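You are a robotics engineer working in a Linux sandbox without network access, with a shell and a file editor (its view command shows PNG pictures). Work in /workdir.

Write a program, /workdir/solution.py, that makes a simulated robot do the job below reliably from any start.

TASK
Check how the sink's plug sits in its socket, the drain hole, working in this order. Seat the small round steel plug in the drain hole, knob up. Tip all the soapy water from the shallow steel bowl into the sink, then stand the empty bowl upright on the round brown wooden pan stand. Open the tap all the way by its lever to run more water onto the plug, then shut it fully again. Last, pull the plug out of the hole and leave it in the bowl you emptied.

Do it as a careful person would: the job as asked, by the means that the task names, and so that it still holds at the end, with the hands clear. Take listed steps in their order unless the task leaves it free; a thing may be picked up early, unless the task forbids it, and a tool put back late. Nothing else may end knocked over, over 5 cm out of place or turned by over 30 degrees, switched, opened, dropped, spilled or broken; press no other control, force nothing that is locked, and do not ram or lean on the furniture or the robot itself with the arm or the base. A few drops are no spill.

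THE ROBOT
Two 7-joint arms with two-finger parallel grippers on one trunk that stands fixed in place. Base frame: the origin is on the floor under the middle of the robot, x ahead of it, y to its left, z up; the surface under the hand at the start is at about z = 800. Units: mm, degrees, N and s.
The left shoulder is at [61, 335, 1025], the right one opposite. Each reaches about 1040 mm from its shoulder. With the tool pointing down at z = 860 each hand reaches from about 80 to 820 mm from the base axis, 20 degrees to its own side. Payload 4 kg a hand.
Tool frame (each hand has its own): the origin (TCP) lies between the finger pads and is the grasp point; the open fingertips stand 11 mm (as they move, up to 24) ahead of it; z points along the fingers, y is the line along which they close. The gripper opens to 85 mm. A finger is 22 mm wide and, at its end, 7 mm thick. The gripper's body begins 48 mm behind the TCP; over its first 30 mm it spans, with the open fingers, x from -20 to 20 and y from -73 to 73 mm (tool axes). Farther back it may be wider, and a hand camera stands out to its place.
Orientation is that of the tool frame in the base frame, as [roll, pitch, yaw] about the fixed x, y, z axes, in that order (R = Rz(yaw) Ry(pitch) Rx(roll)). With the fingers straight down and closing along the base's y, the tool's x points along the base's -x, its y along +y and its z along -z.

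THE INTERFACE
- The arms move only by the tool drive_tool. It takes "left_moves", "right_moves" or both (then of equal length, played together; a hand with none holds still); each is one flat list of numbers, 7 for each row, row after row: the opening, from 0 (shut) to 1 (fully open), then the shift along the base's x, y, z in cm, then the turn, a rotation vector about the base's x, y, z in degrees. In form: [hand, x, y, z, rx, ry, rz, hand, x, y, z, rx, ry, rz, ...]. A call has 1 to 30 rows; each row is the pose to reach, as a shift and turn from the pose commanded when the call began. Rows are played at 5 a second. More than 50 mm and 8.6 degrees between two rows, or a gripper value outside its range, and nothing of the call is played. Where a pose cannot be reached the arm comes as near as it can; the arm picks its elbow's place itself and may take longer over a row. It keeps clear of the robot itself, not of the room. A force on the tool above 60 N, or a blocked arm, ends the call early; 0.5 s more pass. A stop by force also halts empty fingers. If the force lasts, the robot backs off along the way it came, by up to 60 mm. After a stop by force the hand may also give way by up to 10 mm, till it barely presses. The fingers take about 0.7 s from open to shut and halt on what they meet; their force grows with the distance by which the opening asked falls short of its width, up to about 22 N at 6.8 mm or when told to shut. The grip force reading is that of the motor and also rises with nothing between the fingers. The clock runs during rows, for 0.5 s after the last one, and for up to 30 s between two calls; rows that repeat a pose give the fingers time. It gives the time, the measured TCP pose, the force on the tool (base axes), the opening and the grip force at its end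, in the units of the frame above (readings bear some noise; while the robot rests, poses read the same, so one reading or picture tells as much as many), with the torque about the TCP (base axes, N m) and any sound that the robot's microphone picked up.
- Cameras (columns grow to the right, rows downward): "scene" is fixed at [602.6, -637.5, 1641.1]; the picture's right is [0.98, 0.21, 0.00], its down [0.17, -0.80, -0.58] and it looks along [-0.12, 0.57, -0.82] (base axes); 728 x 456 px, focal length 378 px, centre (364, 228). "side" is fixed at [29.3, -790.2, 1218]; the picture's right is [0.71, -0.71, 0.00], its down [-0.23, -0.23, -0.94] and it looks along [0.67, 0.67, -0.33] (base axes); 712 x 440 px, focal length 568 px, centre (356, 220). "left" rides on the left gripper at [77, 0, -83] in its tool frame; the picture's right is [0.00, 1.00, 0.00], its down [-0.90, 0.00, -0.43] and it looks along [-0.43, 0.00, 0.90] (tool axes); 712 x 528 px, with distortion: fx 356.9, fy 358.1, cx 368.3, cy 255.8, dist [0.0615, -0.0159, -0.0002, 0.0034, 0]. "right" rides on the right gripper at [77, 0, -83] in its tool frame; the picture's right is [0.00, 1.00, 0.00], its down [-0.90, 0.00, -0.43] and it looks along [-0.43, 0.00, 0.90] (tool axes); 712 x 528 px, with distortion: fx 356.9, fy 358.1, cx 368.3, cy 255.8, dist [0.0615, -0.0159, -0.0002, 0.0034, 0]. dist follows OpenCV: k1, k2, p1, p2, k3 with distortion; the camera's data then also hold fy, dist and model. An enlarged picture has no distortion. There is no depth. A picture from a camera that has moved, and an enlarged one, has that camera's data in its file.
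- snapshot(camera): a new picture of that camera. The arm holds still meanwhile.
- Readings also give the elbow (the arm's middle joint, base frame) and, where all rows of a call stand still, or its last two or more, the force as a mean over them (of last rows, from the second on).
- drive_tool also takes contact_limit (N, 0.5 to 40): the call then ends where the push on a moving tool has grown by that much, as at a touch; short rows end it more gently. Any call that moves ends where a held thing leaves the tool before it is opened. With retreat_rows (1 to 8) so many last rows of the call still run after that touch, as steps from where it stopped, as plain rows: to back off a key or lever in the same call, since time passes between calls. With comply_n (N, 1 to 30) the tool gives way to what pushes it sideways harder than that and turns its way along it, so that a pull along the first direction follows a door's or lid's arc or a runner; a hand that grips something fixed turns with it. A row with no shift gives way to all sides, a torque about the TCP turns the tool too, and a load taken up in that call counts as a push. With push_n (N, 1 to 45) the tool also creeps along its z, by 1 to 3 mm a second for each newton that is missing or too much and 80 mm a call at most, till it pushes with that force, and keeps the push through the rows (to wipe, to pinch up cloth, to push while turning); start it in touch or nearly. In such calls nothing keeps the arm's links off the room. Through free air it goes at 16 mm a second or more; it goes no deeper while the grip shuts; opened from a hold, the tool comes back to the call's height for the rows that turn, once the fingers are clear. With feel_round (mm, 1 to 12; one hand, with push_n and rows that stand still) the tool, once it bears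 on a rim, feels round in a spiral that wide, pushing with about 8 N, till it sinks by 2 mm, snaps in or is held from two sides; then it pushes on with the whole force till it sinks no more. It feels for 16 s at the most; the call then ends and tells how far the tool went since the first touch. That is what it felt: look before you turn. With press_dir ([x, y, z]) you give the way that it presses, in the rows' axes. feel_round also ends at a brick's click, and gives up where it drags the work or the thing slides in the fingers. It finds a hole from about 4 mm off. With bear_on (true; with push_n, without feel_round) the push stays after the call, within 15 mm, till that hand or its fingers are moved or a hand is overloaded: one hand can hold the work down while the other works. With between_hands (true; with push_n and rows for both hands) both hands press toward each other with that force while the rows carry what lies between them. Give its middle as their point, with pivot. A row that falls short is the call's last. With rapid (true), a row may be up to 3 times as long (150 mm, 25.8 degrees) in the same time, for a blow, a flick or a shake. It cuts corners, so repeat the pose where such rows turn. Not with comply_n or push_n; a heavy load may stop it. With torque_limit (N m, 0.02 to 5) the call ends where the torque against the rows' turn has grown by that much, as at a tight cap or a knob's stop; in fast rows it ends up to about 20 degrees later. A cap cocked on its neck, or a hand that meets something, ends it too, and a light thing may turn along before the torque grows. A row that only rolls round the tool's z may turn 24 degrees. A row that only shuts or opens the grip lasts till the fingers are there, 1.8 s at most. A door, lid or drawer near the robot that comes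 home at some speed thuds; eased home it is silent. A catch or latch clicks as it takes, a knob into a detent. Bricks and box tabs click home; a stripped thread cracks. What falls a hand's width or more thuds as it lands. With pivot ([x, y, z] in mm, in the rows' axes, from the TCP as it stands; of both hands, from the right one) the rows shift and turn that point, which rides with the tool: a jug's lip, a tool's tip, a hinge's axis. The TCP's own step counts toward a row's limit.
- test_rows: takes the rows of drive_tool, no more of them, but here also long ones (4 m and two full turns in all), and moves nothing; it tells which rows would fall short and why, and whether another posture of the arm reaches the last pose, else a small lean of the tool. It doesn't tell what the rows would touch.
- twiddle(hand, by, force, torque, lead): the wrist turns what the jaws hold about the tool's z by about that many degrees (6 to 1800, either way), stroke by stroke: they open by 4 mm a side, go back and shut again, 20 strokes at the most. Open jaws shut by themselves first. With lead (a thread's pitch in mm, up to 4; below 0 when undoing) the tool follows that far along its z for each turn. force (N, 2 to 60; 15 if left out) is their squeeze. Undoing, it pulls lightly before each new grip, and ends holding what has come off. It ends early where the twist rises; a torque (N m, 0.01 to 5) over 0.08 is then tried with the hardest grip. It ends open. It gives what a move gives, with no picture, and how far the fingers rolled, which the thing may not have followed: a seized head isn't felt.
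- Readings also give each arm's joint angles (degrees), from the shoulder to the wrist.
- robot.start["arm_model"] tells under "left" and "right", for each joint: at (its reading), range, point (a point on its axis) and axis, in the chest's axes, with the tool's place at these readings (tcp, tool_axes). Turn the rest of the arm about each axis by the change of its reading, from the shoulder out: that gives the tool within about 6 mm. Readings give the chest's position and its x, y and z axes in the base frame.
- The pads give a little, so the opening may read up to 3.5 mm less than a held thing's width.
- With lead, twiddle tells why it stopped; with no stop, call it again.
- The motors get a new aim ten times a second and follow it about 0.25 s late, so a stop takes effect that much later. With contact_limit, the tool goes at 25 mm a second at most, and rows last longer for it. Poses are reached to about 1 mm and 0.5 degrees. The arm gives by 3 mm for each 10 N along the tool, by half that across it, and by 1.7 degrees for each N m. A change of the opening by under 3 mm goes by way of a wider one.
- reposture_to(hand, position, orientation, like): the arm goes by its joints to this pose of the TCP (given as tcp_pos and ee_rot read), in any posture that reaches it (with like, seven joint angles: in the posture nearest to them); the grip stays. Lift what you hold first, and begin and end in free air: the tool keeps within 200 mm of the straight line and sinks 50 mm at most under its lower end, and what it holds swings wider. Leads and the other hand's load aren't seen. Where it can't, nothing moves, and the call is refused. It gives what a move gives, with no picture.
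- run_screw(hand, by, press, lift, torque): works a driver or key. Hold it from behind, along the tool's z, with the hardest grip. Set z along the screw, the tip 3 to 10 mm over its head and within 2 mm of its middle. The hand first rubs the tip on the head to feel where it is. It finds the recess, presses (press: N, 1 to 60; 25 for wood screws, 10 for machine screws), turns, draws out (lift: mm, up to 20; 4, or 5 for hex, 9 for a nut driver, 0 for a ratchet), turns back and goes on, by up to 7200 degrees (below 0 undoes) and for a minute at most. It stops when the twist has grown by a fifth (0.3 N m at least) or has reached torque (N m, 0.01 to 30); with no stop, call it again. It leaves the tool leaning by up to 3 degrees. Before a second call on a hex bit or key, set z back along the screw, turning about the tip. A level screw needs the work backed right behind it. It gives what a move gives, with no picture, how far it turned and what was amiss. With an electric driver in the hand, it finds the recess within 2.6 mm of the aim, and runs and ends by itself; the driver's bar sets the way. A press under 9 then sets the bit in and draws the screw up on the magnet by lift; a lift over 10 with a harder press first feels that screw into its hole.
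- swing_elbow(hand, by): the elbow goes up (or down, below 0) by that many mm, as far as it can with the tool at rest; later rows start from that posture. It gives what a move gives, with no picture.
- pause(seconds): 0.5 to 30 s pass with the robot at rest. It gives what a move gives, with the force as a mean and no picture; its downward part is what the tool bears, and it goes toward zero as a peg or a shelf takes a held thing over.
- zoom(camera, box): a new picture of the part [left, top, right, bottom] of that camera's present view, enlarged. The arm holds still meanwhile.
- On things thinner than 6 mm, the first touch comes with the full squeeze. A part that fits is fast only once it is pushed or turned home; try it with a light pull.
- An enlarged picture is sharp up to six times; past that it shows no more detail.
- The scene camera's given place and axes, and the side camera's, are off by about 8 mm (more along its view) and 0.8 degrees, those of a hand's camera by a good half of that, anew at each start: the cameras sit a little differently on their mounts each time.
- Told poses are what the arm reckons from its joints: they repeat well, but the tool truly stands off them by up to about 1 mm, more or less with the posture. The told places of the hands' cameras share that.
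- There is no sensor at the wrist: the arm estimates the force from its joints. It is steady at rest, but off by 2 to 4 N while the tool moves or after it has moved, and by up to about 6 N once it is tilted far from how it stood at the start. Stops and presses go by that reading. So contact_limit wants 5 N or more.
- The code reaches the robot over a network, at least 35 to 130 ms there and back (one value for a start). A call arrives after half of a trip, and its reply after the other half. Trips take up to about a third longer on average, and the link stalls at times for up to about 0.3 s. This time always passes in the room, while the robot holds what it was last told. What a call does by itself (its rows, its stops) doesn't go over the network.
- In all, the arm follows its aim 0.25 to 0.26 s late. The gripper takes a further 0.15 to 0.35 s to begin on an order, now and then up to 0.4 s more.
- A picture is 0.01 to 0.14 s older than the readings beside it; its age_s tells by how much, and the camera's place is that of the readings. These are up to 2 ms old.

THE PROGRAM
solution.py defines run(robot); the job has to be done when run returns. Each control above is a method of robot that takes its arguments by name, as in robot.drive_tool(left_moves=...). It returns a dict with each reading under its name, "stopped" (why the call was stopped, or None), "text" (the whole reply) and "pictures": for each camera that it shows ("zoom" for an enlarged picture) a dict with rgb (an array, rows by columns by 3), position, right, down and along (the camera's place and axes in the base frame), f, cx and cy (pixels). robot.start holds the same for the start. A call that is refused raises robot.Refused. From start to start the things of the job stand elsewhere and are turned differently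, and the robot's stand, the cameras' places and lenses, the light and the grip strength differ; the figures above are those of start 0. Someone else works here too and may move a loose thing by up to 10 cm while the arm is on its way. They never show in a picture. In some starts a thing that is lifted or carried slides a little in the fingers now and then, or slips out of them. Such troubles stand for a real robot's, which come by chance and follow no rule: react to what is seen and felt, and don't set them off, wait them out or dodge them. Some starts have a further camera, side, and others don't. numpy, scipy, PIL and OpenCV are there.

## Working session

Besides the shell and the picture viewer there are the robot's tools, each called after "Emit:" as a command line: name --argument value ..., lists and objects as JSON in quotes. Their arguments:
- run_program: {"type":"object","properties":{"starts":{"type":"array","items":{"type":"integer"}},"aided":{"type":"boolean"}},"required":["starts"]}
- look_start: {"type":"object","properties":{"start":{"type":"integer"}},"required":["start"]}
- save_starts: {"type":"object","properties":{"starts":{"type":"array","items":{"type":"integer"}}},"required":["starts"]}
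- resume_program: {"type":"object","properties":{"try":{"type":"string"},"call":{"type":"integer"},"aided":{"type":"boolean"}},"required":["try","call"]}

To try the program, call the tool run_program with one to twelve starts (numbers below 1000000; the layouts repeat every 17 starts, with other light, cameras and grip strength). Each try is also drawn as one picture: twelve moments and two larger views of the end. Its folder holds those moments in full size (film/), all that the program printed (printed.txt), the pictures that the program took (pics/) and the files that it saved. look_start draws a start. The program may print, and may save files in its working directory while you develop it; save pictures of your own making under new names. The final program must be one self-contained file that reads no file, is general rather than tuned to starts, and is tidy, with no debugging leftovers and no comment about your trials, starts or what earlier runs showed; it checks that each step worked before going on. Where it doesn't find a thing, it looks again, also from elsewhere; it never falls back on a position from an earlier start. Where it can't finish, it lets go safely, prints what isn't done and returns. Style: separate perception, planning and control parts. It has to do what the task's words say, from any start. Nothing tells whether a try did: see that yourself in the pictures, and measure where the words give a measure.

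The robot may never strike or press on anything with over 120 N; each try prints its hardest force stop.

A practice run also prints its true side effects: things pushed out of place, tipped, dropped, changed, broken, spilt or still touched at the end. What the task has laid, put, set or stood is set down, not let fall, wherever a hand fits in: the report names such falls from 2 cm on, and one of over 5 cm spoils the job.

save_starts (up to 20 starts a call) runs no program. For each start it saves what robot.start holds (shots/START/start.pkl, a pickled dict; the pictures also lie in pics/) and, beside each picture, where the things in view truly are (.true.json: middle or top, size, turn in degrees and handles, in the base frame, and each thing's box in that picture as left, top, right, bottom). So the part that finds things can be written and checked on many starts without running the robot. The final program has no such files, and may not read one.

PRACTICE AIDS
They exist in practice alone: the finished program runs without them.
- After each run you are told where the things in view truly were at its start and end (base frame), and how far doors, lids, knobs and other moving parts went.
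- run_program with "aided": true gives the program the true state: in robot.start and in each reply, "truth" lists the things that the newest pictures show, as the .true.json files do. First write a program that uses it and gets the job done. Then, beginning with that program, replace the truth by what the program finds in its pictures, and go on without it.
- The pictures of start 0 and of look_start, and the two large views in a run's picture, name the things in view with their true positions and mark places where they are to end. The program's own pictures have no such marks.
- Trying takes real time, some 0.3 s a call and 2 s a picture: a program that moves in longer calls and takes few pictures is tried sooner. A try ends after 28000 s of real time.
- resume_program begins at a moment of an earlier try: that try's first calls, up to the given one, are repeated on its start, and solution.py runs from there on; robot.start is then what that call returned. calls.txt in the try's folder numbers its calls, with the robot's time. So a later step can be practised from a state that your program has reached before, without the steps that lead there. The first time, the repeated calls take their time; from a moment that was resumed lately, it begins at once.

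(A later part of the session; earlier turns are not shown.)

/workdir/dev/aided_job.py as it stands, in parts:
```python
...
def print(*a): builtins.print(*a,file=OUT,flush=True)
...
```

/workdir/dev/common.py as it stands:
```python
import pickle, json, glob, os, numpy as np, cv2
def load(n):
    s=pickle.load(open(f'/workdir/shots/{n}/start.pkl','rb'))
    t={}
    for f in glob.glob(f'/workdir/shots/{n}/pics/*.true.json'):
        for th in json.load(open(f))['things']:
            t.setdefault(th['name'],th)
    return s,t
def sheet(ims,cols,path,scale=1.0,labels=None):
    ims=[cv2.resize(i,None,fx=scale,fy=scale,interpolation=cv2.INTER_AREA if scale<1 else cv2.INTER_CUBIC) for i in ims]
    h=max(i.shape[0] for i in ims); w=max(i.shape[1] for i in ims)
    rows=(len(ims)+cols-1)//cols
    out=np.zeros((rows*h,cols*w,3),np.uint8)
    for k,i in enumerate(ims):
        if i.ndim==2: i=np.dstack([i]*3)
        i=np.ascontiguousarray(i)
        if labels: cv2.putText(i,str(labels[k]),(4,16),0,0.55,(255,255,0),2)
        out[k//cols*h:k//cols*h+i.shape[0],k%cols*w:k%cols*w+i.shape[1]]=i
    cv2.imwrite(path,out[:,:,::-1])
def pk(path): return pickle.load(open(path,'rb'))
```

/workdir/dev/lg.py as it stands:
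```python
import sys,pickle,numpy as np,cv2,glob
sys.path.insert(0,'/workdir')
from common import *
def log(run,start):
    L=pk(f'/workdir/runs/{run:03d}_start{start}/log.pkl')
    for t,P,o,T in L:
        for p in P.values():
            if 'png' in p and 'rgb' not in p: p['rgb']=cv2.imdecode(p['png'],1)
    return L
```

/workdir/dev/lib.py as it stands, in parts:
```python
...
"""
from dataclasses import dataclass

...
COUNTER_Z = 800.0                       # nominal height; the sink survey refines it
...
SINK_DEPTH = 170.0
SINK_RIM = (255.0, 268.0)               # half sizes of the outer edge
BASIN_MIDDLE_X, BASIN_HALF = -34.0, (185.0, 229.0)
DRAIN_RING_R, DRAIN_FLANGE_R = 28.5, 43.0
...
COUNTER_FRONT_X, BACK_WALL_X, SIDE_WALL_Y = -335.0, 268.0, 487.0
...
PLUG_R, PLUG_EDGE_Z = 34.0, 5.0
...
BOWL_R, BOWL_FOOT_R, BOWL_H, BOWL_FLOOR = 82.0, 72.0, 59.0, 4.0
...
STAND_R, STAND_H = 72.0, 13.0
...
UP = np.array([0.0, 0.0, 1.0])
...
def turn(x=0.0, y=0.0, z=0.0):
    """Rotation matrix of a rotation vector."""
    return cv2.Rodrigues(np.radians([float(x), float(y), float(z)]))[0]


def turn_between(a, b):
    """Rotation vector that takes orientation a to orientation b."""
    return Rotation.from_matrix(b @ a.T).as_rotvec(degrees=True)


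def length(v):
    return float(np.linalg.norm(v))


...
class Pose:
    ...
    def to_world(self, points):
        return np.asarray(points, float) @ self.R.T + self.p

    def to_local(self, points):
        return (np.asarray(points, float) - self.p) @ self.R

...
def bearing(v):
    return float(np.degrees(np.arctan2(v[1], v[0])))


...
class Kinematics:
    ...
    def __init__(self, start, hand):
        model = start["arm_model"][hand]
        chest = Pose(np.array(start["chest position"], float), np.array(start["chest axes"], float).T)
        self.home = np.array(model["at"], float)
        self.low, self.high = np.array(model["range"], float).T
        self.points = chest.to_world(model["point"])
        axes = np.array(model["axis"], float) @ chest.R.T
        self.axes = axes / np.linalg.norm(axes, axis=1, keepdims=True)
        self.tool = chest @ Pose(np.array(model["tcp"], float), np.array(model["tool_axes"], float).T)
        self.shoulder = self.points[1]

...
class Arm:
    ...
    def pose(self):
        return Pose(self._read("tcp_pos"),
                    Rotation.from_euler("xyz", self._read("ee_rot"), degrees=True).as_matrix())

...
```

View /workdir/view/a.png

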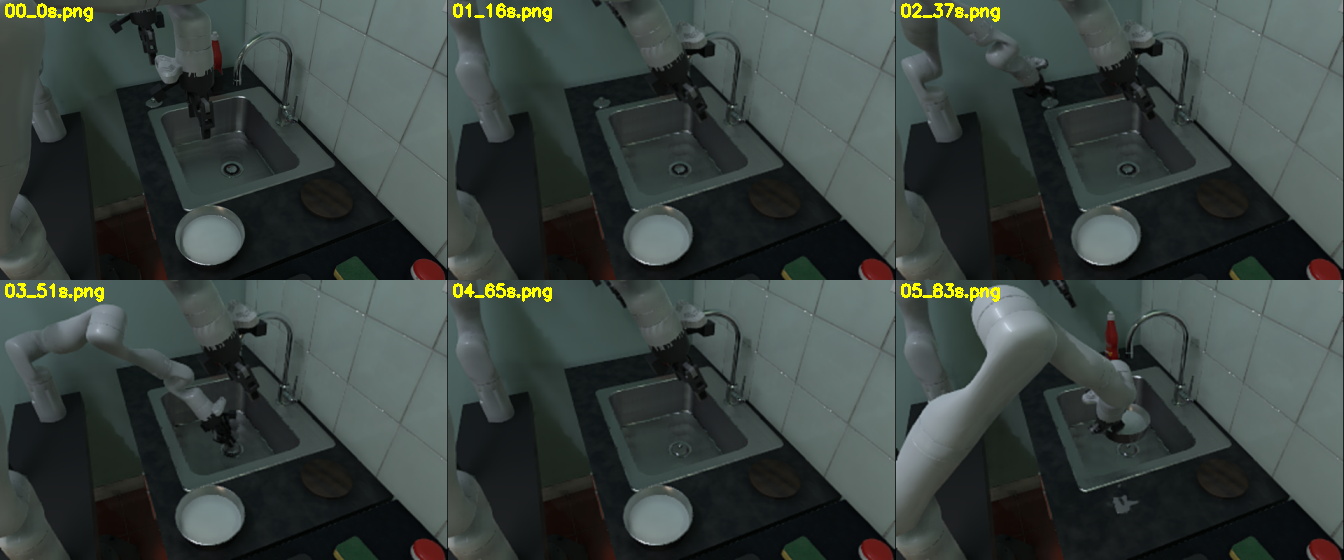

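```bash
cd /workdir
cat > src/1_see.py <<'E'


# ======================================================================================
# Perception
# ======================================================================================

def small_pose(numbers):
    """Pose of three shifts and a rotation vector."""
    return Pose(np.array(numbers[:3], float), turn(*numbers[3:6]))


def sink_pose(numbers):
    """The sink's frame from the drain's place and a yaw."""
    return Pose(np.array(numbers[:3], float), turn(z=numbers[3]))


class View:
    """A picture with its camera. A hand's picture also knows where the fingers hide the room."""

    def __init__(self, picture, tool=None, width=None):
        rgb = np.asarray(picture["rgb"], np.float32)
        self.told = Pose(np.array(picture["position"], float),
                         np.array([picture[axis] for axis in ("right", "down", "along")], float).T)
        self.camera = self.told
        self.focal = np.array([picture["f"], picture.get("fy") or picture["f"]], float)
        self.centre = np.array([picture["cx"], picture["cy"]], float)
        self.distortion = np.array(picture.get("dist", np.zeros(5)), float)
        self.size = np.array(rgb.shape[1::-1])
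        floor = 0.1 * float(np.mean(rgb)) + 3.0
        self.bright = np.log(cv2.GaussianBlur(rgb.mean(axis=2), (0, 0), 0.8) + floor)
        smooth = np.log(cv2.GaussianBlur(rgb, (0, 0), 2.0) + floor)
        self.warm = 3.0 * (smooth[..., 0] - 0.5 * (smooth[..., 1] + smooth[..., 2]))
        self.clear = np.ones(rgb.shape[:2], np.uint8)
        if tool is not None:
            self._hide_fingers(tool, width)

    def _hide_fingers(self, tool, width):
        inner, tip = width / 2.0 - 2.0, 26.0 - 13.0 * (width / 85.0) ** 2
        pad = [(x, y, z) for x in (-13, 13) for y in (inner, inner + 12) for z in (tip, tip - 40)]
        link = [(x, y, z) for x in (-15, 15) for y in (inner, inner + 22) for z in (tip - 28, tip - 45)]
        link += [(x, y, -55) for x in (-21, 21) for y in (min(inner, 12), inner / 3.5 + 66)]
        for side in (-1, 1):
            for corners in (pad, link):
                pixels = self.pixels(tool.to_world(np.array(corners) * [1, side, 1]))
                cv2.fillConvexPoly(self.clear, cv2.convexHull(pixels.astype(np.int32)), 0)

    def mounted(self, error):
        """This view, with the error in its camera's mounting taken out."""
        view = copy.copy(self)
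        view.camera = self.told @ error
        return view

    def pixels(self, points):
        local = self.camera.to_local(points)
        depth = np.maximum(local[..., 2], 1.0)
        x, y = np.clip(local[..., 0] / depth, -1.6, 1.6), np.clip(local[..., 1] / depth, -1.6, 1.6)
        k1, k2, p1, p2, k3 = self.distortion
        r2 = np.minimum(x * x + y * y, 2.0)
        radial = 1.0 + r2 * (k1 + r2 * (k2 + r2 * k3))
        bent = np.stack([x * radial + 2 * p1 * x * y + p2 * (r2 + 2 * x * x),
                         y * radial + 2 * p2 * x * y + p1 * (r2 + 2 * y * y)], axis=-1)
        return np.where(local[..., 2:] > 1.0, bent * self.focal + self.centre, -1.0)

    @staticmethod
    def sample(layer, pixels):
        table = pixels.astype(np.float32).reshape(-1, pixels.shape[-2], 2)
        return cv2.remap(layer, table, None, cv2.INTER_LINEAR).reshape(pixels.shape[:-1])

    def shows(self, pixels):
        inside = np.all((pixels >= 2.0) & (pixels <= self.size - 3.0), axis=-1)
        return inside & (self.sample(self.clear, pixels) > 0)


@dataclass(frozen=True)
class Outline:
    """Points on a thing's edge, each with the direction towards the edge's brighter side."""
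    points: np.ndarray
    inward: np.ndarray
    layer: str = "bright"

    def at(self, pose):
        return Outline(pose.to_world(self.points), self.inward @ pose.R.T, self.layer)

    def __add__(self, other):
        return Outline(np.vstack([self.points, other.points]), np.vstack([self.inward, other.inward]), self.layer)


def circle(radius, z, count, bright_inside=True, layer="bright"):
    angles = np.linspace(0.0, 2.0 * np.pi, count, endpoint=False)
    outward = np.c_[np.cos(angles), np.sin(angles), np.zeros(count)]
    return Outline(radius * outward + UP * z, -outward if bright_inside else outward, layer)


def straight(start, end, inward, count):
    return Outline(np.linspace(start, end, count), np.tile(np.array(inward, float), (count, 1)))


def sink_rim():
    (x, y), z, corner = SINK_RIM, SINK_DEPTH + 1.0, 22.0
    return (straight([-x, corner - y, z], [-x, y - corner, z], [1, 0, 0], 40)
            + straight([corner - x, y, z], [x - corner, y, z], [0, -1, 0], 40)
            + straight([corner - x, -y, z], [x - corner, -y, z], [0, 1, 0], 40))


RIM_OUTLINE = sink_rim()
DRAIN_OUTLINE = circle(DRAIN_RING_R, 0.0, 36, bright_inside=False)
PLUG_OUTLINE = circle(PLUG_R, PLUG_EDGE_Z, 60)
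BOWL_OUTLINE = circle(BOWL_R, BOWL_H, 90)
STAND_OUTLINE = circle(STAND_R, STAND_H - 2.0, 72, layer="warm")


def edge_votes(view, outline, shifts, blur):
    """For each shift of an outline: how many of its points lie on an edge, and how many are in view.

    The edge may be off by about the blur (mm).
    """
    layer = getattr(view, outline.layer)
    votes, seen = [], []
    for part in np.array_split(shifts, len(shifts) // 4000 + 1):
        points = outline.points + part[:, None]
        inside, outside = (view.pixels(points + sign * blur * outline.inward) for sign in (1, -1))
        visible = view.shows(inside) & view.shows(outside)
        step = view.sample(layer, inside) - view.sample(layer, outside)
        votes.append(np.sum(visible * step / (np.abs(step) + 0.15), axis=1))
        seen.append(visible.sum(axis=1))
    return np.concatenate(votes), np.concatenate(seen)


def trace_edges(view, outline, reach):
    """Look for the edge within reach (mm) of each point. Gives the points in view, and of
    these the edge's pixel, the direction across the edge and whether there is one."""
    middle = view.pixels(outline.points)
    along = view.pixels(outline.points + np.cross(UP, outline.inward)) - middle
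    inward = view.pixels(outline.points + outline.inward) - middle
    across = along[:, ::-1] * [1, -1] / (np.linalg.norm(along, axis=1, keepdims=True) + 1e-9)
    scale = np.sum(across * inward, axis=1)
    across *= np.sign(scale)[:, None]
    span = np.maximum(np.abs(scale) * reach, 2.5)
    steps = np.linspace(-1.0, 1.0, 41) * span[:, None]
    line = middle[:, None] + steps[..., None] * across[:, None]
    layer = getattr(view, outline.layer)
    slope = view.sample(layer, line + across[:, None]) - view.sample(layer, line - across[:, None])
    visible = view.shows(line).all(axis=1)
    best = np.argmax(slope, axis=1)
    rows = np.arange(len(best))
    found = (best > 0) & (best < 40) & (slope[rows, best] > 0.03)
    return visible, line[rows, best], across, found


def fit_outlines(scene_of, guess, spread, reaches):
    """Fit numbers so that outlines lie on the pictures' edges.

    scene_of turns the numbers into (view, outline) pairs; spread is how far each number may
    be from its guess. Gives the numbers, and for each pair the points on an edge and in view.
    """
    guess, spread = np.array(guess, float), np.array(spread, float)
    numbers = guess
    for reach in reaches:
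        traces = [trace_edges(view, outline, reach) for view, outline in scene_of(numbers)]

        def gaps(trial):
            return [np.sum((view.pixels(outline.points) - edge) * across, axis=1)[visible & found]
                    for (view, outline), (visible, edge, across, found) in zip(scene_of(trial), traces)]

        def misfit(trial):
            gap, softness = np.concatenate(gaps(trial)), max(0.25 * reach, 0.7)
            return np.r_[np.sign(gap) * softness * np.sqrt(np.log1p((gap / softness) ** 2)),
                         2.0 * (trial - guess) / spread]

        numbers = least_squares(misfit, numbers, x_scale=spread, max_nfev=15).x
    return numbers, [(int(np.sum(np.abs(gap) < 2.0)), int(trace[0].sum())) for gap, trace in zip(gaps(numbers), traces)]


def grid(xs, ys, z):
    return np.array([[x, y, z] for x in xs for y in ys], float)
E
sed -i 's/^from dataclasses import dataclass/import copy\nfrom dataclasses import dataclass/' src/0_head.py
cat > dev/mk.sh <<'E'
cd /workdir; cat src/0_head.py src/1_see.py src/2_plan.py src/3_control.py $(ls src/4_job.py 2>/dev/null) > dev/lib.py
E
sh dev/mk.sh; cd dev; cat >> lg.py <<'E'
from lib import *
np.set_printoptions(precision=1,suppress=True,linewidth=200)
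def P_(o,h): return Pose(np.array(o[h+'_tcp_pos']),Rotation.from_euler('xyz',o[h+'_ee_rot'],degrees=True).as_matrix())
def V(e,cam=None):
    t,P,o,T=e; cam=cam or list(P)[0]
    v=View(P[cam],P_(o,cam),o[cam+'_grip_width']) if cam in('left','right') else View(P[cam])
    v.rgb=P[cam]['rgb']; v.cam=cam; v.tag=t; v.T=T; v.o=o; return v
def draw(v,outs=(),mask=True,gain=1.0):
    im=np.clip(v.rgb*gain,0,255).astype(np.uint8).copy()
    if mask:
        cs,_=cv2.findContours(1-v.clear,cv2.RETR_LIST,cv2.CHAIN_APPROX_SIMPLE); cv2.drawContours(im,cs,-1,(0,0,255),1)
    for o in outs:
        for u in v.pixels(o.points): cv2.circle(im,(int(u[0]*16),int(u[1]*16)),16,(255,0,0),-1,cv2.LINE_AA,4)
    return im
RUNS=[(8,k) for k in (1,2,3,5,6,7,8,9)]+[(7,1),(7,4)]
E
python - <<'E'
from lg import *
L=log(8,2); sink=Pose(np.array([623.,0,630]),np.eye(3))
vs=[V(L[0],c) for c in('left','scene')]+[V(e) for e in L if e[0] in('survey','plug_hover','plug_lift','bowl_shut')][1:]
sheet([draw(v,[RIM_OUTLINE.at(sink),DRAIN_OUTLINE.at(sink)],gain=1.5) for v in vs],3,'/workdir/view/a.png',0.7,[v.tag for v in vs])
E
```

```text
(no output)
```

View /workdir/view/a.png

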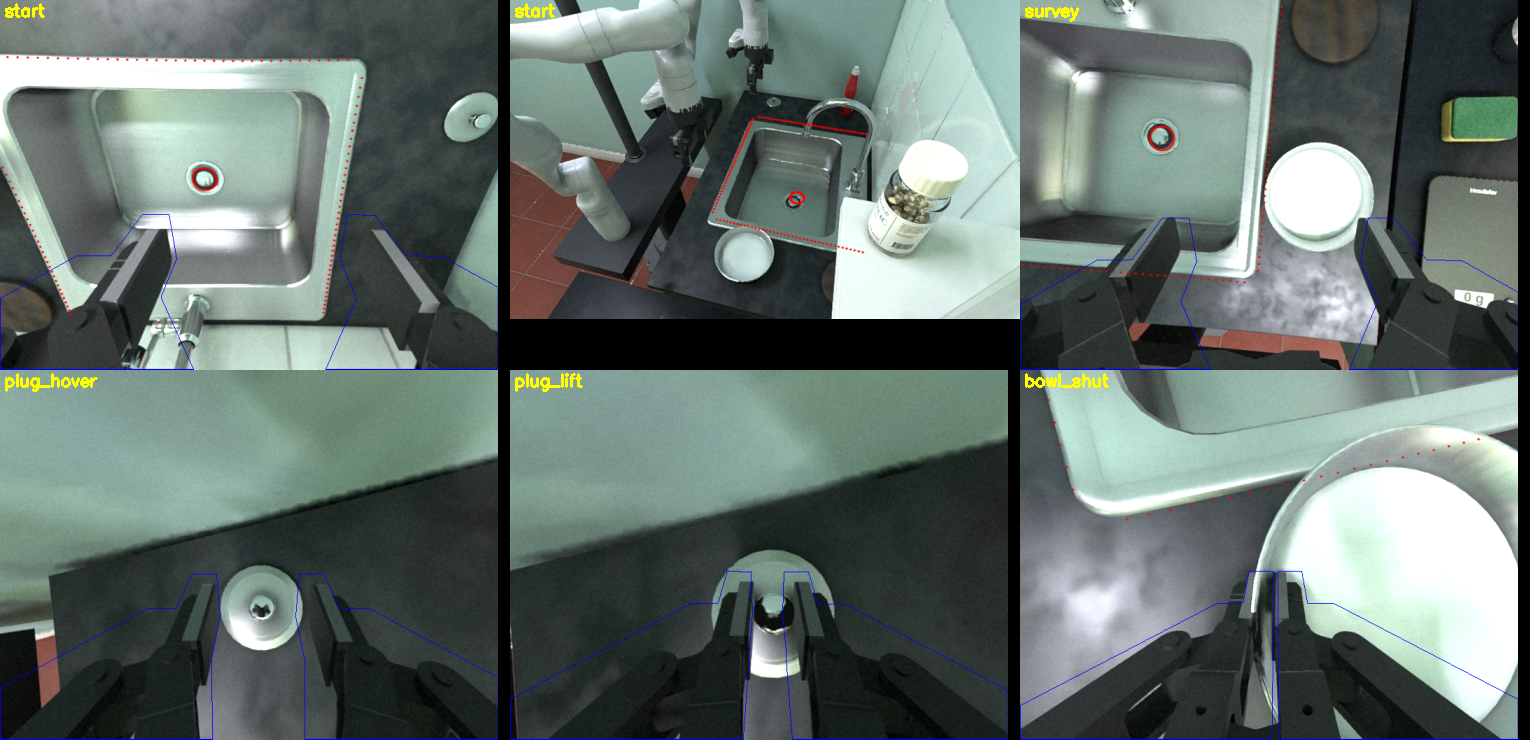

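```bash
cd /workdir; python - <<'E'
s=open('src/1_see.py').read()
s=s.replace("""        link = [(x, y, z) for x in (-15, 15) for y in (inner, inner + 22) for z in (tip - 28, tip - 45)]
        link += [(x, y, -55) for x in (-21, 21) for y in (min(inner, 12), inner / 3.5 + 66)]""",
"""        link = [(x, y, tip - 36) for x in (-14, 14) for y in (inner, inner + 18)]
        link += [(x, y, -60) for x in (-21, 19) for y in (min(inner, 12), inner / 3.5 + 64)]""")
s=s.replace("def __init__(self, picture, tool=None, width=None):","def __init__(self, picture, mount=NO_SHIFT, tool=None, width=None):")
s=s.replace("self.camera = self.told\n","self.camera = self.told @ mount\n")
s=s.replace('''class View:''','''NO_SHIFT = small_pose(np.zeros(6))


class View:''')
s+='''

def search(views, outline, shifts, blur, least_seen):
    """How well an outline fits at each shift, 0 to 1, over all the views."""
    votes, seen = np.sum([edge_votes(view, outline, shifts, blur) for view in views], axis=0)
    return votes / np.maximum(seen, least_seen * len(outline.points))


def rough_sink(views):
    """The sink's place and yaw to a few mm, and how well it fits."""
    best, best_fit = np.array([650.0, 0.0, COUNTER_Z - SINK_DEPTH, 0.0]), -1.0
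    for reach, step, yaws in ((300.0, 16.0, (0.0, -4.0, 4.0)), (16.0, 4.0, (0.0, -2.0, 2.0))):
        offsets = np.arange(-reach, reach + 1.0, step)
        shifts, best_fit = best[:3] + grid(offsets, offsets, 0.0), -1.0
        for yaw in best[3] + np.array(yaws):
            fits = search(views, RIM_OUTLINE.at(sink_pose([0, 0, 0, yaw])), shifts, max(step, 8.0), 1.0)
            if fits.max() > best_fit:
                best, best_fit = np.r_[shifts[np.argmax(fits)], yaw], fits.max()
    return best, best_fit


def survey_sink(views, rough):
    """The sink's frame and each hand camera's mounting error, from views {hand: [View]}.

    Also gives, for each hand, the share of the rim and of the drain that fit.
    """
    hands = list(views)

    def mounts_of(numbers):
        return {hand: small_pose(numbers[4 + 6 * k:]) for k, hand in enumerate(hands)}

    def scene_of(numbers):
        sink, mounts = sink_pose(numbers), mounts_of(numbers)
        return [(view.mounted(mounts[hand]), outline.at(sink))
                for hand in hands for view in views[hand] for outline in (RIM_OUTLINE, DRAIN_OUTLINE)]

    numbers, support = fit_outlines(scene_of, np.r_[rough, np.zeros(6 * len(hands))],
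                                    [20, 20, 10, 2] + [4, 4, 6, 0.5, 0.5, 0.5] * len(hands), (16, 9, 5, 3))
    return sink_pose(numbers), mounts_of(numbers), support
'''
open('src/1_see.py','w').write(s)
E
sed -i 's/View(P\[cam\],P_(o,cam)/View(P[cam],mount or NO_SHIFT,P_(o,cam)/; s/def V(e,cam=None)/def V(e,cam=None,mount=None)/' dev/lg.py
sh dev/mk.sh; cd dev; python - <<'E'
from lg import *
import time
for n in range(17):
    s,t=load(n); e=('start',s['pictures'],s,t); d=np.array(t['kitchen sink plug hole']['top'])
    out=[]
    for cams in (('left','right','scene'),('scene',),('left','right')):
        t0=time.time(); b,f=rough_sink([V(e,c) for c in cams]); out+=[b-np.r_[d,0],round(f,2)]
    print(n,*out,round(time.time()-t0,1))
E
```

```text
0 [3. 0. 0. 0.] 0.82 [15.  4.  0.  0.] 0.83 [-1. -4.  0.  0.] 0.87 0.2
1 [1. 0. 0. 0.] 0.57 [ 9. 16.  0.  0.] 0.43 [-7.  0.  0.  0.] 0.84 0.2
2 [-5.  0.  0.  0.] 0.62 [ -9. -24.   0.   0.] 0.69 [-5.  0.  0.  0.] 0.86 0.2
3 [-9.  0.  0.  0.] 0.64 [-17.  16.   0.   0.] 0.8 [-5. -4.  0.  0.] 0.86 0.2
4 [-5.  0.  0.  0.] 0.74 [19.  0.  0.  0.] 0.84 [-1.  0.  0.  0.] 0.87 0.2
5 [-3. -4.  0.  0.] 0.73 [ -7. -12.   0.   2.] 0.68 [-3. -4.  0.  0.] 0.84 0.2
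6 [-3. -4.  0.  0.] 0.79 [-7. -8.  0.  2.] 0.76 [-3.  0.  0.  0.] 0.87 0.2
7 [-1. -4.  0.  0.] 0.65 [63. -4.  0.  0.] 0.53 [-9. -4.  0.  0.] 0.81 0.2
8 [1. 0. 0. 2.] 0.56 [-23.  16.   0.   0.] 0.67 [1. 0. 0. 2.] 0.77 0.2
9 [-1.  0.  0.  0.] 0.8 [-5.  4.  0.  0.] 0.75 [ 3. -4.  0.  0.] 0.87 0.2
10 [ 3. -4.  0.  0.] 0.62 [ -1. -16.   0.   0.] 0.78 [7. 4. 0. 0.] 0.86 0.2
11 [101.   4.   0.   0.] 0.53 [97. -4.  0.  2.] 0.51 [57.  4.  0.  0.] 0.65 0.2
12 [-5. -8.  0.  0.] 0.41 [27.  8.  0.  0.] 0.49 [-5. -8.  0.  0.] 0.74 0.2
13 [-1. -4.  0.  0.] 0.61 [-217.  192.    0.    2.] 0.31 [-5. -4.  0.  0.] 0.8 0.2
14 [-1. -4.  0.  0.] 0.63 [  -1. -228.    0.    0.] 0.41 [-1. -4.  0.  0.] 0.87 0.2
15 [ 1. -4.  0.  0.] 0.78 [13.  0.  0.  0.] 0.78 [ 1. -4.  0.  0.] 0.82 0.2
16 [3. 0. 0. 0.] 0.65 [ -1. -28.   0.   0.] 0.77 [3. 0. 0. 0.] 0.87 0.2
```

```bash
cd /workdir/dev; python - <<'E'
from lg import *
ims=[]
for n in (11,12):
    s,t=load(n); e=('start',s['pictures'],s,t); sink=Pose(np.array(t['kitchen sink plug hole']['top']),np.eye(3))
    ims+=[draw(V(e,c),[RIM_OUTLINE.at(sink),DRAIN_OUTLINE.at(sink)],gain=1.3) for c in ('left','right','scene')]
sheet(ims,3,'/workdir/view/a.png',0.6)
E
```

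```text
(no output)
```

View /workdir/view/a.png

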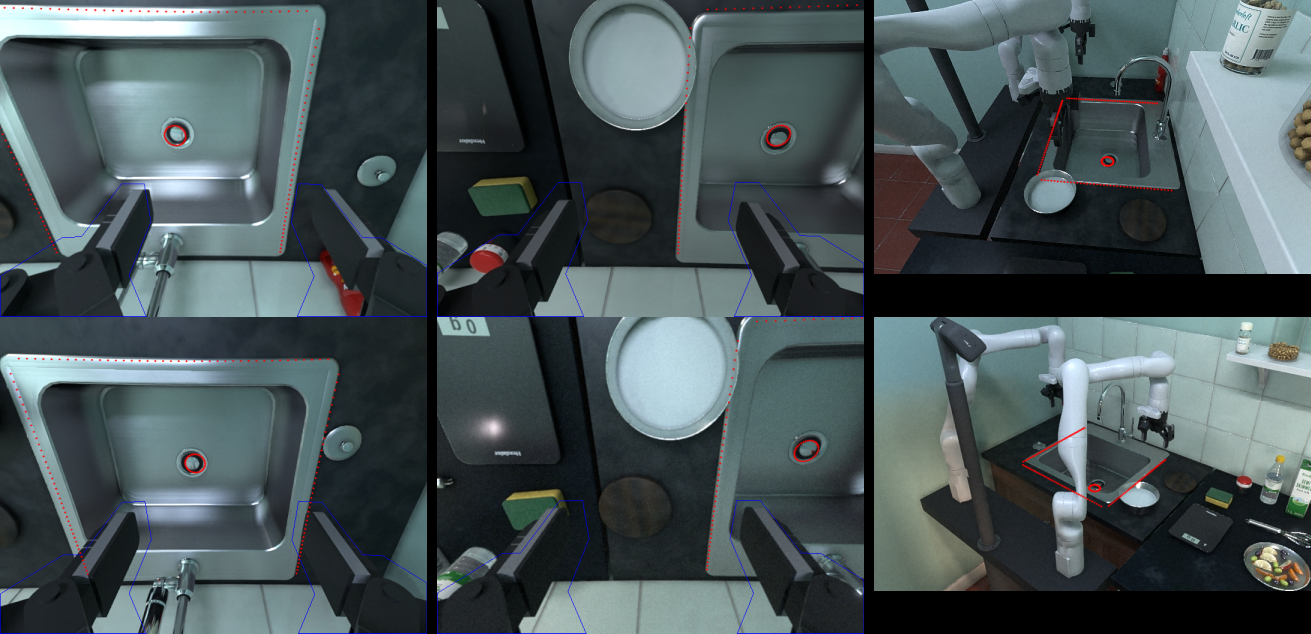

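```bash
cd /workdir; python - <<'E'
s=open('src/1_see.py').read()
a=s.index('def rough_sink'); b=s.index('def survey_sink')
s=s[:a]+'''def rough_sink(views):
    """The drain's place to about a centimetre, or None."""
    xs, ys = np.arange(400.0, 900.0, 4.0), np.arange(-240.0, 240.0, 4.0)
    shifts = grid(xs, ys, COUNTER_Z - SINK_DEPTH)
    rim = search(views, RIM_OUTLINE, shifts, 10.0, 0.5 * len(views))
    drain = np.mean([cv2.dilate(search([view], DRAIN_OUTLINE, shifts, 4.5, 1.0).reshape(len(xs), -1),
                                np.ones((5, 5))).ravel() for view in views], axis=0)
    best = np.argmax(rim + drain)
    return shifts[best], (rim[best], drain[best])


'''+s[b:]
s=s.replace("np.r_[rough, np.zeros(6 * len(hands))]","np.r_[rough, np.zeros(1 + 6 * len(hands))]")
open('src/1_see.py','w').write(s)
E
sh dev/mk.sh; cd dev; python - <<'E'
from lg import *
import time
for n in range(17):
    s,t=load(n); e=('start',s['pictures'],s,t); d=np.array(t['kitchen sink plug hole']['top'])
    t0=time.time(); b,f=rough_sink([V(e,c) for c in ('left','right')]); print(n,b-d,np.round(f,2).tolist(),round(time.time()-t0,1),end=' | ')
print()
out={}
for r,n in RUNS:
    L=log(r,n); d=np.array(L[0][3]['kitchen sink plug hole']['top'])
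    A={h:[V(L[0],h)]+[V(e) for e in L if e[0] in('survey','calib') and h in e[1]] for h in('left','right')}
    b,f=rough_sink([A[h][0] for h in A])
    for name,sel in (('all',[0,1,2]),('start+survey',[0,1])):
        t0=time.time(); sink,M,sup=survey_sink({h:[A[h][k] for k in sel] for h in A},b)
        print(r,n,name[:3],'sink',sink.p-d,round(bearing(sink.R[:,0]),2),*[np.r_[m.p,turn_between(np.eye(3),m.R)] for m in M.values()],np.round(np.sum(np.reshape(sup,(-1,2,2)),0)).tolist(),round(time.time()-t0,1))
        if name=='all': out[r,n]=(sink,M)
pickle.dump(out,open('cal.pkl','wb'))
E
```

```text
0 [-3. -8.  0.] [0.87, 0.82] 0.9 | 1 [-9.  0.  0.] [0.85, 0.81] 0.8 | 2 [-7.  0.  0.] [0.87, 0.79] 0.7 | 3 [-7. -4.  0.] [0.86, 0.63] 0.8 | 4 [-3.  0.  0.] [0.87, 0.65] 0.8 | 5 [-5. -4.  0.] [0.87, 0.83] 0.8 | 6 [-5.  0.  0.] [0.87, 0.84] 0.9 | 7 [-11.   0.   0.] [0.82, 0.8] 0.8 | 8 [-1.  0.  0.] [0.82, 0.75] 0.8 | 9 [ 1. -4.  0.] [0.87, 0.82] 0.8 | 10 [5. 4. 0.] [0.86, 0.8] 0.7 | 11 [3. 4. 0.] [0.73, 0.75] 0.8 | 12 [-3. -8.  0.] [0.76, 0.79] 0.8 | 13 [-7. -4.  0.] [0.81, 0.82] 0.9 | 14 [-3.  0.  0.] [0.87, 0.79] 0.8 | 15 [ 3. -4.  0.] [0.81, 0.82] 0.9 | 16 [ 5. -4.  0.] [0.87, 0.84] 0.8 | 
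8 1 all sink [ 0.8 -0.2  2.3] 0.07 [ 5.  -0.6 -1.5 -0.5  0.  -0.1] [-0.3 -0.2  4.5 -0.1 -0.3  0.3] [[378, 428], [191, 216]] 0.6
8 1 sta sink [-0.5 -2.2  2.6] 0.22 [-3.  -0.1 -4.3 -0.4  0.5  0. ] [ 0.5 -0.2  4.7 -0.1 -0.3  0. ] [[262, 295], [141, 144]] 0.4
8 2 all sink [0.9 0.4 1.4] -0.11 [-2.9 -0.2  4.9 -0.1  0.1 -0. ] [ 5.3  1.2 -2.5 -0.3 -0.  -0.3] [[399, 419], [193, 216]] 0.5
8 2 sta sink [0.3 0.5 1.1] 0.05 [-4.2 -0.4  4.3 -0.1  0.2 -0. ] [ 5.5  2.6 -1.2 -0.1 -0.  -0.5] [[264, 284], [136, 144]] 0.4
8 3 all sink [0.6 0.7 0.1] -0.14 [ 3.4  4.6 -2.6  0.2  0.3  0.1] [-1.1  2.  -8.8 -0.3  0.3 -0.3] [[407, 436], [180, 200]] 0.7
8 3 sta sink [ 1.3  0.7 -5.4] -0.06 [2.8 2.8 2.8 0.2 0.3 0.1] [ 1.6  3.4  0.4 -0.   0.  -0.5] [[270, 289], [110, 122]] 0.4
8 5 all sink [-0.1 -0.4  1.4] -0.03 [ 1.5  4.3 -3.6 -0.1 -0.2 -0.2] [ 3.1  1.9 -2.6  0.2  0.3  0.4] [[443, 444], [185, 216]] 0.5
8 5 sta sink [ 0.3 -0.5 -3. ] -0.17 [ 1.2  3.3  0.8 -0.1 -0.2 -0.1] [ 3.6 -0.2  1.4  0.1  0.3  0.4] [[306, 309], [133, 144]] 0.4
8 6 all sink [ 1.1 -0.   1.9] -0.17 [-2.   1.   0.8 -0.1 -0.   0.2] [ 3.  -0.5  1.5 -0.2  0.2  0.1] [[398, 416], [192, 216]] 0.4
8 6 sta sink [ 0.8 -0.3  0.7] -0.26 [-2.1  1.8  1.3  0.  -0.   0.3] [ 3.3  0.1  1.8 -0.1  0.2  0. ] [[251, 274], [139, 144]] 0.4
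8 7 all sink [-0.2 -0.6  1.3] -0.21 [ 3.2  2.1  5.7 -0.2  0.1  0.3] [ 0.4  2.  15.2 -0.1  0.  -0. ] [[408, 429], [193, 216]] 0.6
8 7 sta sink [-1.9 -0.8  7.9] -0.26 [ 3.6  3.7 -0.9 -0.2  0.   0.4] [ 0.5  3.2  9.3 -0.1  0.1 -0.1] [[283, 299], [138, 144]] 0.4
8 8 all sink [ 0.9 -0.8  0.2] -0.18 [ 5.  -2.9 11.9 -0.1 -0.2  0.2] [-1.1 -1.2 -1.6  0.1 -0.2  0.5] [[341, 408], [180, 209]] 0.6
8 8 sta sink [-1.6 -1.5  2.9] 0.18 [ 1.2  1.3  7.2  0.4 -0.1  0.8] [-0.   0.  -4.1  0.2 -0.3  0.1] [[232, 273], [130, 138]] 0.4
8 9 all sink [1.3 0.4 0.6] -0.04 [ 2.2  0.6 -7.5  0.   0.2  0.4] [-0.8 -1.6  4.4  0.2  0.1  0. ] [[337, 414], [192, 216]] 0.6
8 9 sta sink [ 0.4 -1.2 -3.1] -0.19 [-1.6 -0.6 -5.4  0.1  0.4  0.7] [ 0.1 -1.5  4.9  0.3  0.1 -0.2] [[227, 281], [122, 144]] 0.5
7 1 all sink [ 0.8 -0.2  2.3] 0.07 [ 5.  -0.6 -1.5 -0.5  0.  -0.1] [-0.3 -0.2  4.5 -0.1 -0.3  0.3] [[378, 428], [191, 216]] 0.6
7 1 sta sink [-0.5 -2.2  2.6] 0.22 [-3.  -0.1 -4.3 -0.4  0.5  0. ] [ 0.5 -0.2  4.7 -0.1 -0.3  0. ] [[262, 295], [141, 144]] 0.4
7 4 all sink [-0.4 -1.4  0.5] -0.25 [-3.1  0.8 -0.3  0.1  0.1  0.2] [-0.4  1.2  4.5 -0.4  0.2  0. ] [[397, 426], [170, 191]] 0.6
7 4 sta sink [-0.4 -0.9 -0.3] -0.31 [-4.3  0.8  1.   0.1  0.2  0.3] [-3.   2.6  2.6 -0.2  0.5  0. ] [[267, 289], [118, 120]] 0.4
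```

```bash
cd /workdir; cat >> src/1_see.py <<'E'


def counter_places(sink, step):
    """Places on the counter around the basin."""
    places = grid(np.arange(COUNTER_FRONT_X, BACK_WALL_X, step), np.arange(-640.0, SIDE_WALL_Y, step), SINK_DEPTH)
    return sink.to_world(places[np.any(np.abs(places[:, :2] - [BASIN_MIDDLE_X, 0.0]) > BASIN_HALF, axis=1)])


def places_around(middle, reach, step):
    offsets = np.arange(-reach, reach + 0.1, step)
    return middle + grid(offsets, offsets, 0.0)


def find_round(views, outline, places, step, least_seen=0.5, tries=4):
    """The foot of a round thing that stands level at one of these places, or None."""
    fits = search(views, outline, places, step, least_seen)
    found = []
    for _ in range(tries):
        rough = places[np.argmax(fits)]
        if fits.max() < 0.15:
            break
        first = fits.max()
        fits = np.where(np.linalg.norm(places - rough, axis=1) < 5.0 * step, -1.0, fits)
        flat, support = fit_outlines(lambda xy: [(view, outline.at(small_pose([*xy, rough[2], 0, 0, 0]))) for view in views],
                                     rough[:2], [50.0, 50.0], (2.0 * step, step))
        on_edge, seen = np.sum(support, axis=0)
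        found.append((on_edge / max(seen, least_seen * len(outline.points)), np.r_[flat, rough[2]], first, seen))
    return sorted(found, key=lambda f: -f[0])
E
sed -i 's/\[4, 4, 6, 0.5, 0.5, 0.5\]/[4, 4, 8, 0.5, 0.5, 0.5]/' src/1_see.py
sh dev/mk.sh; cd dev; cat > t_find.py <<'E'
from lg import *
import time
cal=pk('cal.pkl'); B='steel bowl of soapy water'; S='wooden pan stand'
for r,n in RUNS:
    if (r,n)==(7,1): continue
    L=log(r,n); sink,M=cal[r,n]; print('==',r,n)
    for key,outl,step,tags,cam in (('plug',PLUG_OUTLINE,4.,('survey','plug_hover','plug_near'),'left'),(B,BOWL_OUTLINE,5.,('survey','bowl_hover','bowl_near','bowl_stood','survey3','done'),'right'),(S,STAND_OUTLINE,5.,('survey','survey2'),'right')):
        line=[]; done=set()
        for e in L:
            if e[0] in tags and cam in e[1] and e[0] not in done and key in e[3]:
                done.add(e[0]); v=V(e,cam,M[cam]); c=np.array(e[3][key]['centre'])
                pl=counter_places(sink,step)
                if e[0] in('bowl_stood','survey3','done'): pl=pl+UP*STAND_H
                F=find_round([v],outl,pl,step)
                line.append(f"{e[0][-6:]} "+(f"{(F[0][1]-c)[:2]} {F[0][0]:.2f}/{F[0][2]:.2f} ({max([f[0] for f in F[1:] if length(f[1]-F[0][1])>5]+[0]):.2f})" if F else 'none'))
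        print(key[:5],' | '.join(line))
E
time python t_find.py
```

```text
== 8 1
plug survey [ 0.2 -1.7] 1.00/0.87 (0.55) | _hover [-0.   0.6] 1.00/0.87 (0.40) | g_near [0.5 1.2] 0.61/0.87 (0.30)
steel survey [-0.6  1.2] 0.54/0.71 (0.38)
woode survey [-1.8 -0.1] 0.99/0.75 (0.26) | urvey2 [-1.9 -0.3] 1.00/0.76 (0.24)
== 8 2
plug survey [0.4 0.1] 1.00/0.86 (0.57) | _hover [-0.7  0.2] 1.00/0.86 (0.30) | g_near [-1.   0.6] 0.62/0.88 (0.27)
steel survey [2.4 2. ] 0.84/0.84 (0.49) | _hover [0.2 2.2] 0.81/0.73 (0.33) | l_near [-0.2  2.3] 0.73/0.65 (0.31) | _stood [-21.6  42. ] 0.40/0.46 (0.27) | urvey3 [-2.4  2.4] 1.00/0.85 (0.51) | done [-32.9 100.7] 0.27/0.31 (0.24)
woode survey [-3.2  2.5] 1.00/0.77 (0.38) | urvey2 [-3.4  2.4] 1.00/0.77 (0.39)
== 8 3
plug survey [ 0.1 -0.2] 1.00/0.85 (0.59) | _hover [ 0.  -0.3] 1.00/0.89 (0.39) | g_near [ 0.9 -0.8] 0.71/0.88 (0.27)
steel survey [1.8 3.8] 0.85/0.81 (0.59) | _hover [-2.7  1.7] 0.61/0.85 (0.31) | l_near [-3.   1.9] 0.69/0.86 (0.25) | _stood [1.5 3.5] 0.59/0.65 (0.31) | urvey3 [ 174.  -136.6] 0.51/0.42 (0.45) | done [2.5 2.9] 0.62/0.83 (0.26)
woode survey [0.6 2.2] 1.00/0.73 (0.52) | urvey2 [0.7 2.3] 1.00/0.73 (0.54)
== 8 5
plug survey [-2.2 -1.8] 1.00/0.87 (0.69) | _hover [-0.2 -1.3] 1.00/0.86 (0.49) | g_near [ 0.  -2.1] 0.58/0.86 (0.53)
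steel survey [-0.   1.4] 0.84/0.82 (0.52)
woode survey [-6.   0.4] 1.00/0.76 (0.35) | urvey2 [-6.1  0.4] 1.00/0.76 (0.37)
== 8 6
plug survey [ 0.6 -0.2] 1.00/0.82 (0.48) | _hover [ 0.6 -0.5] 0.95/0.88 (0.33) | g_near [ 1.1 -1.8] 0.47/0.88 (0.23)
steel survey [1.8 1.5] 0.79/0.74 (0.56) | _hover [-0.4  1.9] 0.96/0.85 (0.20) | l_near [-0.1  1.9] 0.92/0.85 (0.28) | _stood [0.8 1.8] 1.00/0.81 (0.22) | urvey3 [-3.4  1.4] 0.90/0.86 (0.47) | done [ 0.6 -0.2] 0.73/0.42 (0.27)
woode survey [-3.3  1.3] 1.00/0.77 (0.34) | urvey2 [-3.4  1.2] 1.00/0.77 (0.36)
== 8 7
plug survey [-0.4 -1.2] 1.00/0.86 (0.40) | _hover [-0.7 -1.5] 1.00/0.86 (0.47) | g_near [-1.1 -2.3] 0.52/0.85 (0.27)
steel survey [-0.9  0.3] 0.81/0.65 (0.29) | _hover [-1.7 -1. ] 0.94/0.63 (0.28) | l_near [ -4.6 -12.8] 0.24/0.50 (0.22) | _stood [-25.2  44.6] 0.39/0.44 (0.24) | urvey3 [-6.1 -0.6] 1.00/0.89 (0.42) | done [-31.5   3.4] 0.29/0.38 (0.18)
woode survey [-6.4 -0.8] 0.90/0.80 (0.35) | urvey2 [-6.8 -0.5] 0.88/0.80 (0.42)
== 8 8
plug survey [ 0.6 -0.7] 1.00/0.85 (0.60) | _hover [5.2 0.2] 1.00/0.88 (0.33) | g_near [ 5.5 -0.1] 1.00/0.89 (0.20)
steel survey [-0.6  2.5] 0.98/0.80 (0.40) | _hover [-3.9 -0.6] 0.97/0.85 (0.25) | l_near [-4.4 -1.2] 0.84/0.85 (0.24) | _stood [-2.8  1.1] 0.97/0.50 (0.28) | urvey3 [-2.6 -0.9] 0.78/0.56 (0.40) | done [-31.6   1.6] 0.27/0.31 (0.20)
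woode survey [-2.7  0.5] 1.00/0.73 (0.61) | urvey2 [-2.5  0.5] 1.00/0.73 (0.57)
== 8 9
plug survey [-0.1 -0.6] 1.00/0.86 (0.43) | _hover [ 0.3 -0.6] 1.00/0.86 (0.30) | g_near [ 0.9 -1. ] 0.60/0.88 (0.40)
steel survey [0.  1.4] 0.94/0.79 (0.38)
woode survey [-2.   0.4] 0.90/0.73 (0.39) | urvey2 [-2.   0.5] 0.90/0.73 (0.39)
== 7 4
plug survey [ 0.2 -2.4] 0.73/0.67 (0.55) | _hover [ 1.2 -2.7] 0.98/0.87 (0.37) | g_near [ 2.5 -3.4] 0.65/0.87 (0.38)
steel survey [1.  0.8] 0.67/0.82 (0.47) | _hover [-2.8  0.7] 0.51/0.85 (0.21) | l_near [-3.2  1. ] 0.57/0.85 (0.27) | _stood [0.9 1.8] 0.45/0.58 (0.33) | urvey3 [-2.7  0. ] 0.66/0.86 (0.40) | done [1.2 0.4] 0.69/0.42 (0.24)
woode survey [-1.1 -0.7] 0.97/0.75 (0.29) | urvey2 [-1.  -1.1] 0.89/0.75 (0.27)
real	0m30.036s
user	0m30.794s
sys	0m0.825s
```

```bash
cd /workdir/dev; python - <<'E'
from lg import *
cal=pk('cal.pkl'); B='steel bowl of soapy water'
ims=[];lab=[]
for r,n,tags in ((8,7,('bowl_hover','bowl_near','bowl_stood','done')),(8,2,('bowl_stood','survey3')),(8,3,('bowl_hover','survey3')),(7,4,('bowl_hover','bowl_stood')),(8,1,('survey',)),(8,8,('done',))):
    L=log(r,n); sink,M=cal[r,n]; done=set()
    for e in L:
        if e[0] in tags and 'right' in e[1] and e[0] not in done:
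            done.add(e[0]); v=V(e,'right',M['right']); c=np.array(e[3][B]['centre'][:2]+[e[3][B]['foot_top_z'][0]])
            o=circle(82,59,30).at(Pose(c,np.eye(3))); im=draw(v,[o],gain=1.3,mask=False)
            u=v.pixels(o.points); lo=np.maximum(u.min(0)-25,0).astype(int); hi=(u.max(0)+25).astype(int)
            im=im[lo[1]:hi[1],lo[0]:hi[0]]; f=380/max(im.shape); ims.append(cv2.resize(im,None,fx=f,fy=f,interpolation=cv2.INTER_CUBIC)); lab.append(f'{n} {e[0]}')
sheet(ims,4,'/workdir/view/a.png',1,lab)
E
```

```text
(no output)
```

View /workdir/view/a.png

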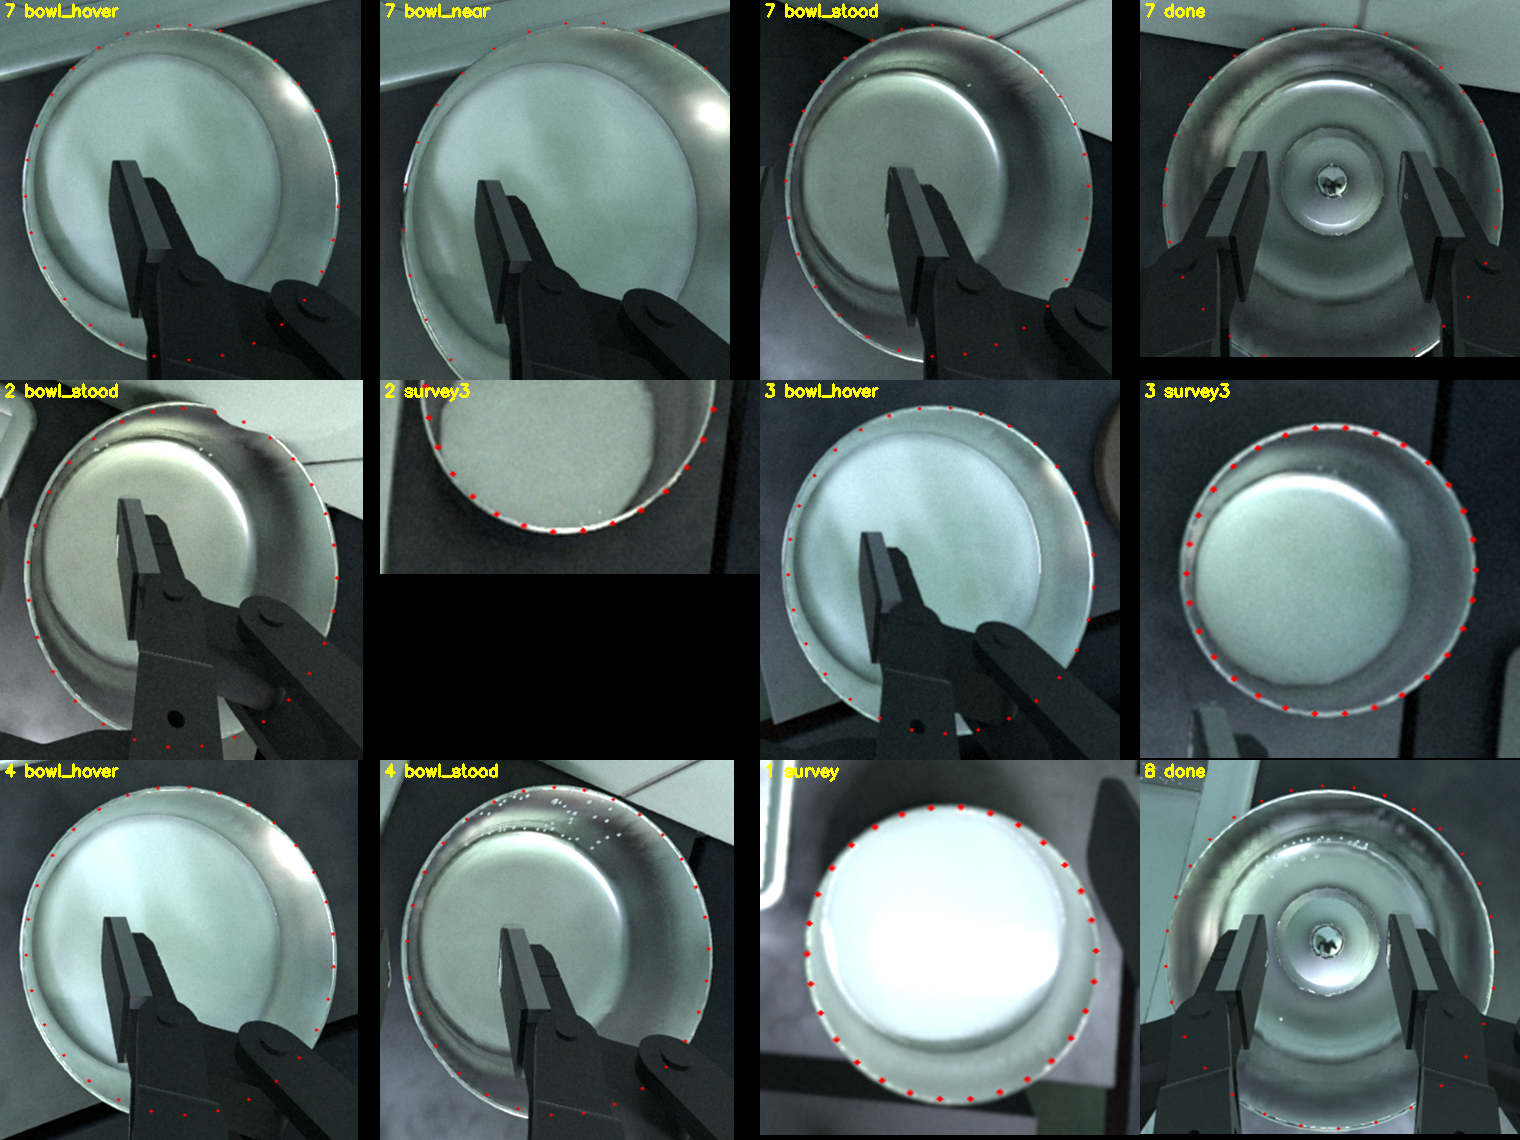

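```bash
cd /workdir/dev; python - <<'E'
from lg import *
cal=pk('cal.pkl')
ims=[];lab=[]
for r,n in ((8,2),(8,3),(8,7),(8,8)):
    L=log(r,n); sink,M=cal[r,n]; done=set()
    for e in L:
        if e[0] in ('plug_carry0','plug_carry2','seated','wet_far','wet_near','wet_carry2','over_bowl') and e[0] not in done:
            cam=list(e[1])[0]; done.add(e[0]); v=V(e,cam,M[cam]); T=e[3]['plug']; c=np.array(T['centre'][:2]+[T['foot_top_z'][0]])
            o=(circle(34,5,12)+circle(10,25,6)).at(Pose(c,np.eye(3))); im=draw(v,[o],gain=1.3,mask=False)
            u=v.pixels(o.points); m=0.25*np.ptp(u[:,0]); lo=np.maximum(u.min(0)-m,0).astype(int); hi=(u.max(0)+m).astype(int)
            im=im[lo[1]:hi[1],lo[0]:hi[0]]; f=220/max(im.shape); ims.append(cv2.resize(im,None,fx=f,fy=f,interpolation=cv2.INTER_CUBIC)); lab.append(f'{n} {e[0]}')
sheet(ims,7,'/workdir/view/a.png',1,lab)
ims=[];lab=[]
for r,n in ((8,2),(8,7)):
    L=log(r,n)
    for e in L:
        if e[0] in ('tap_off','tap_on','tap_off2','lever_far'): ims.append(list(e[1].values())[0]['rgb']); lab.append(e[0])
sheet(ims,4,'/workdir/view/b.png',0.5,lab)
E
```

```text
(no output)
```

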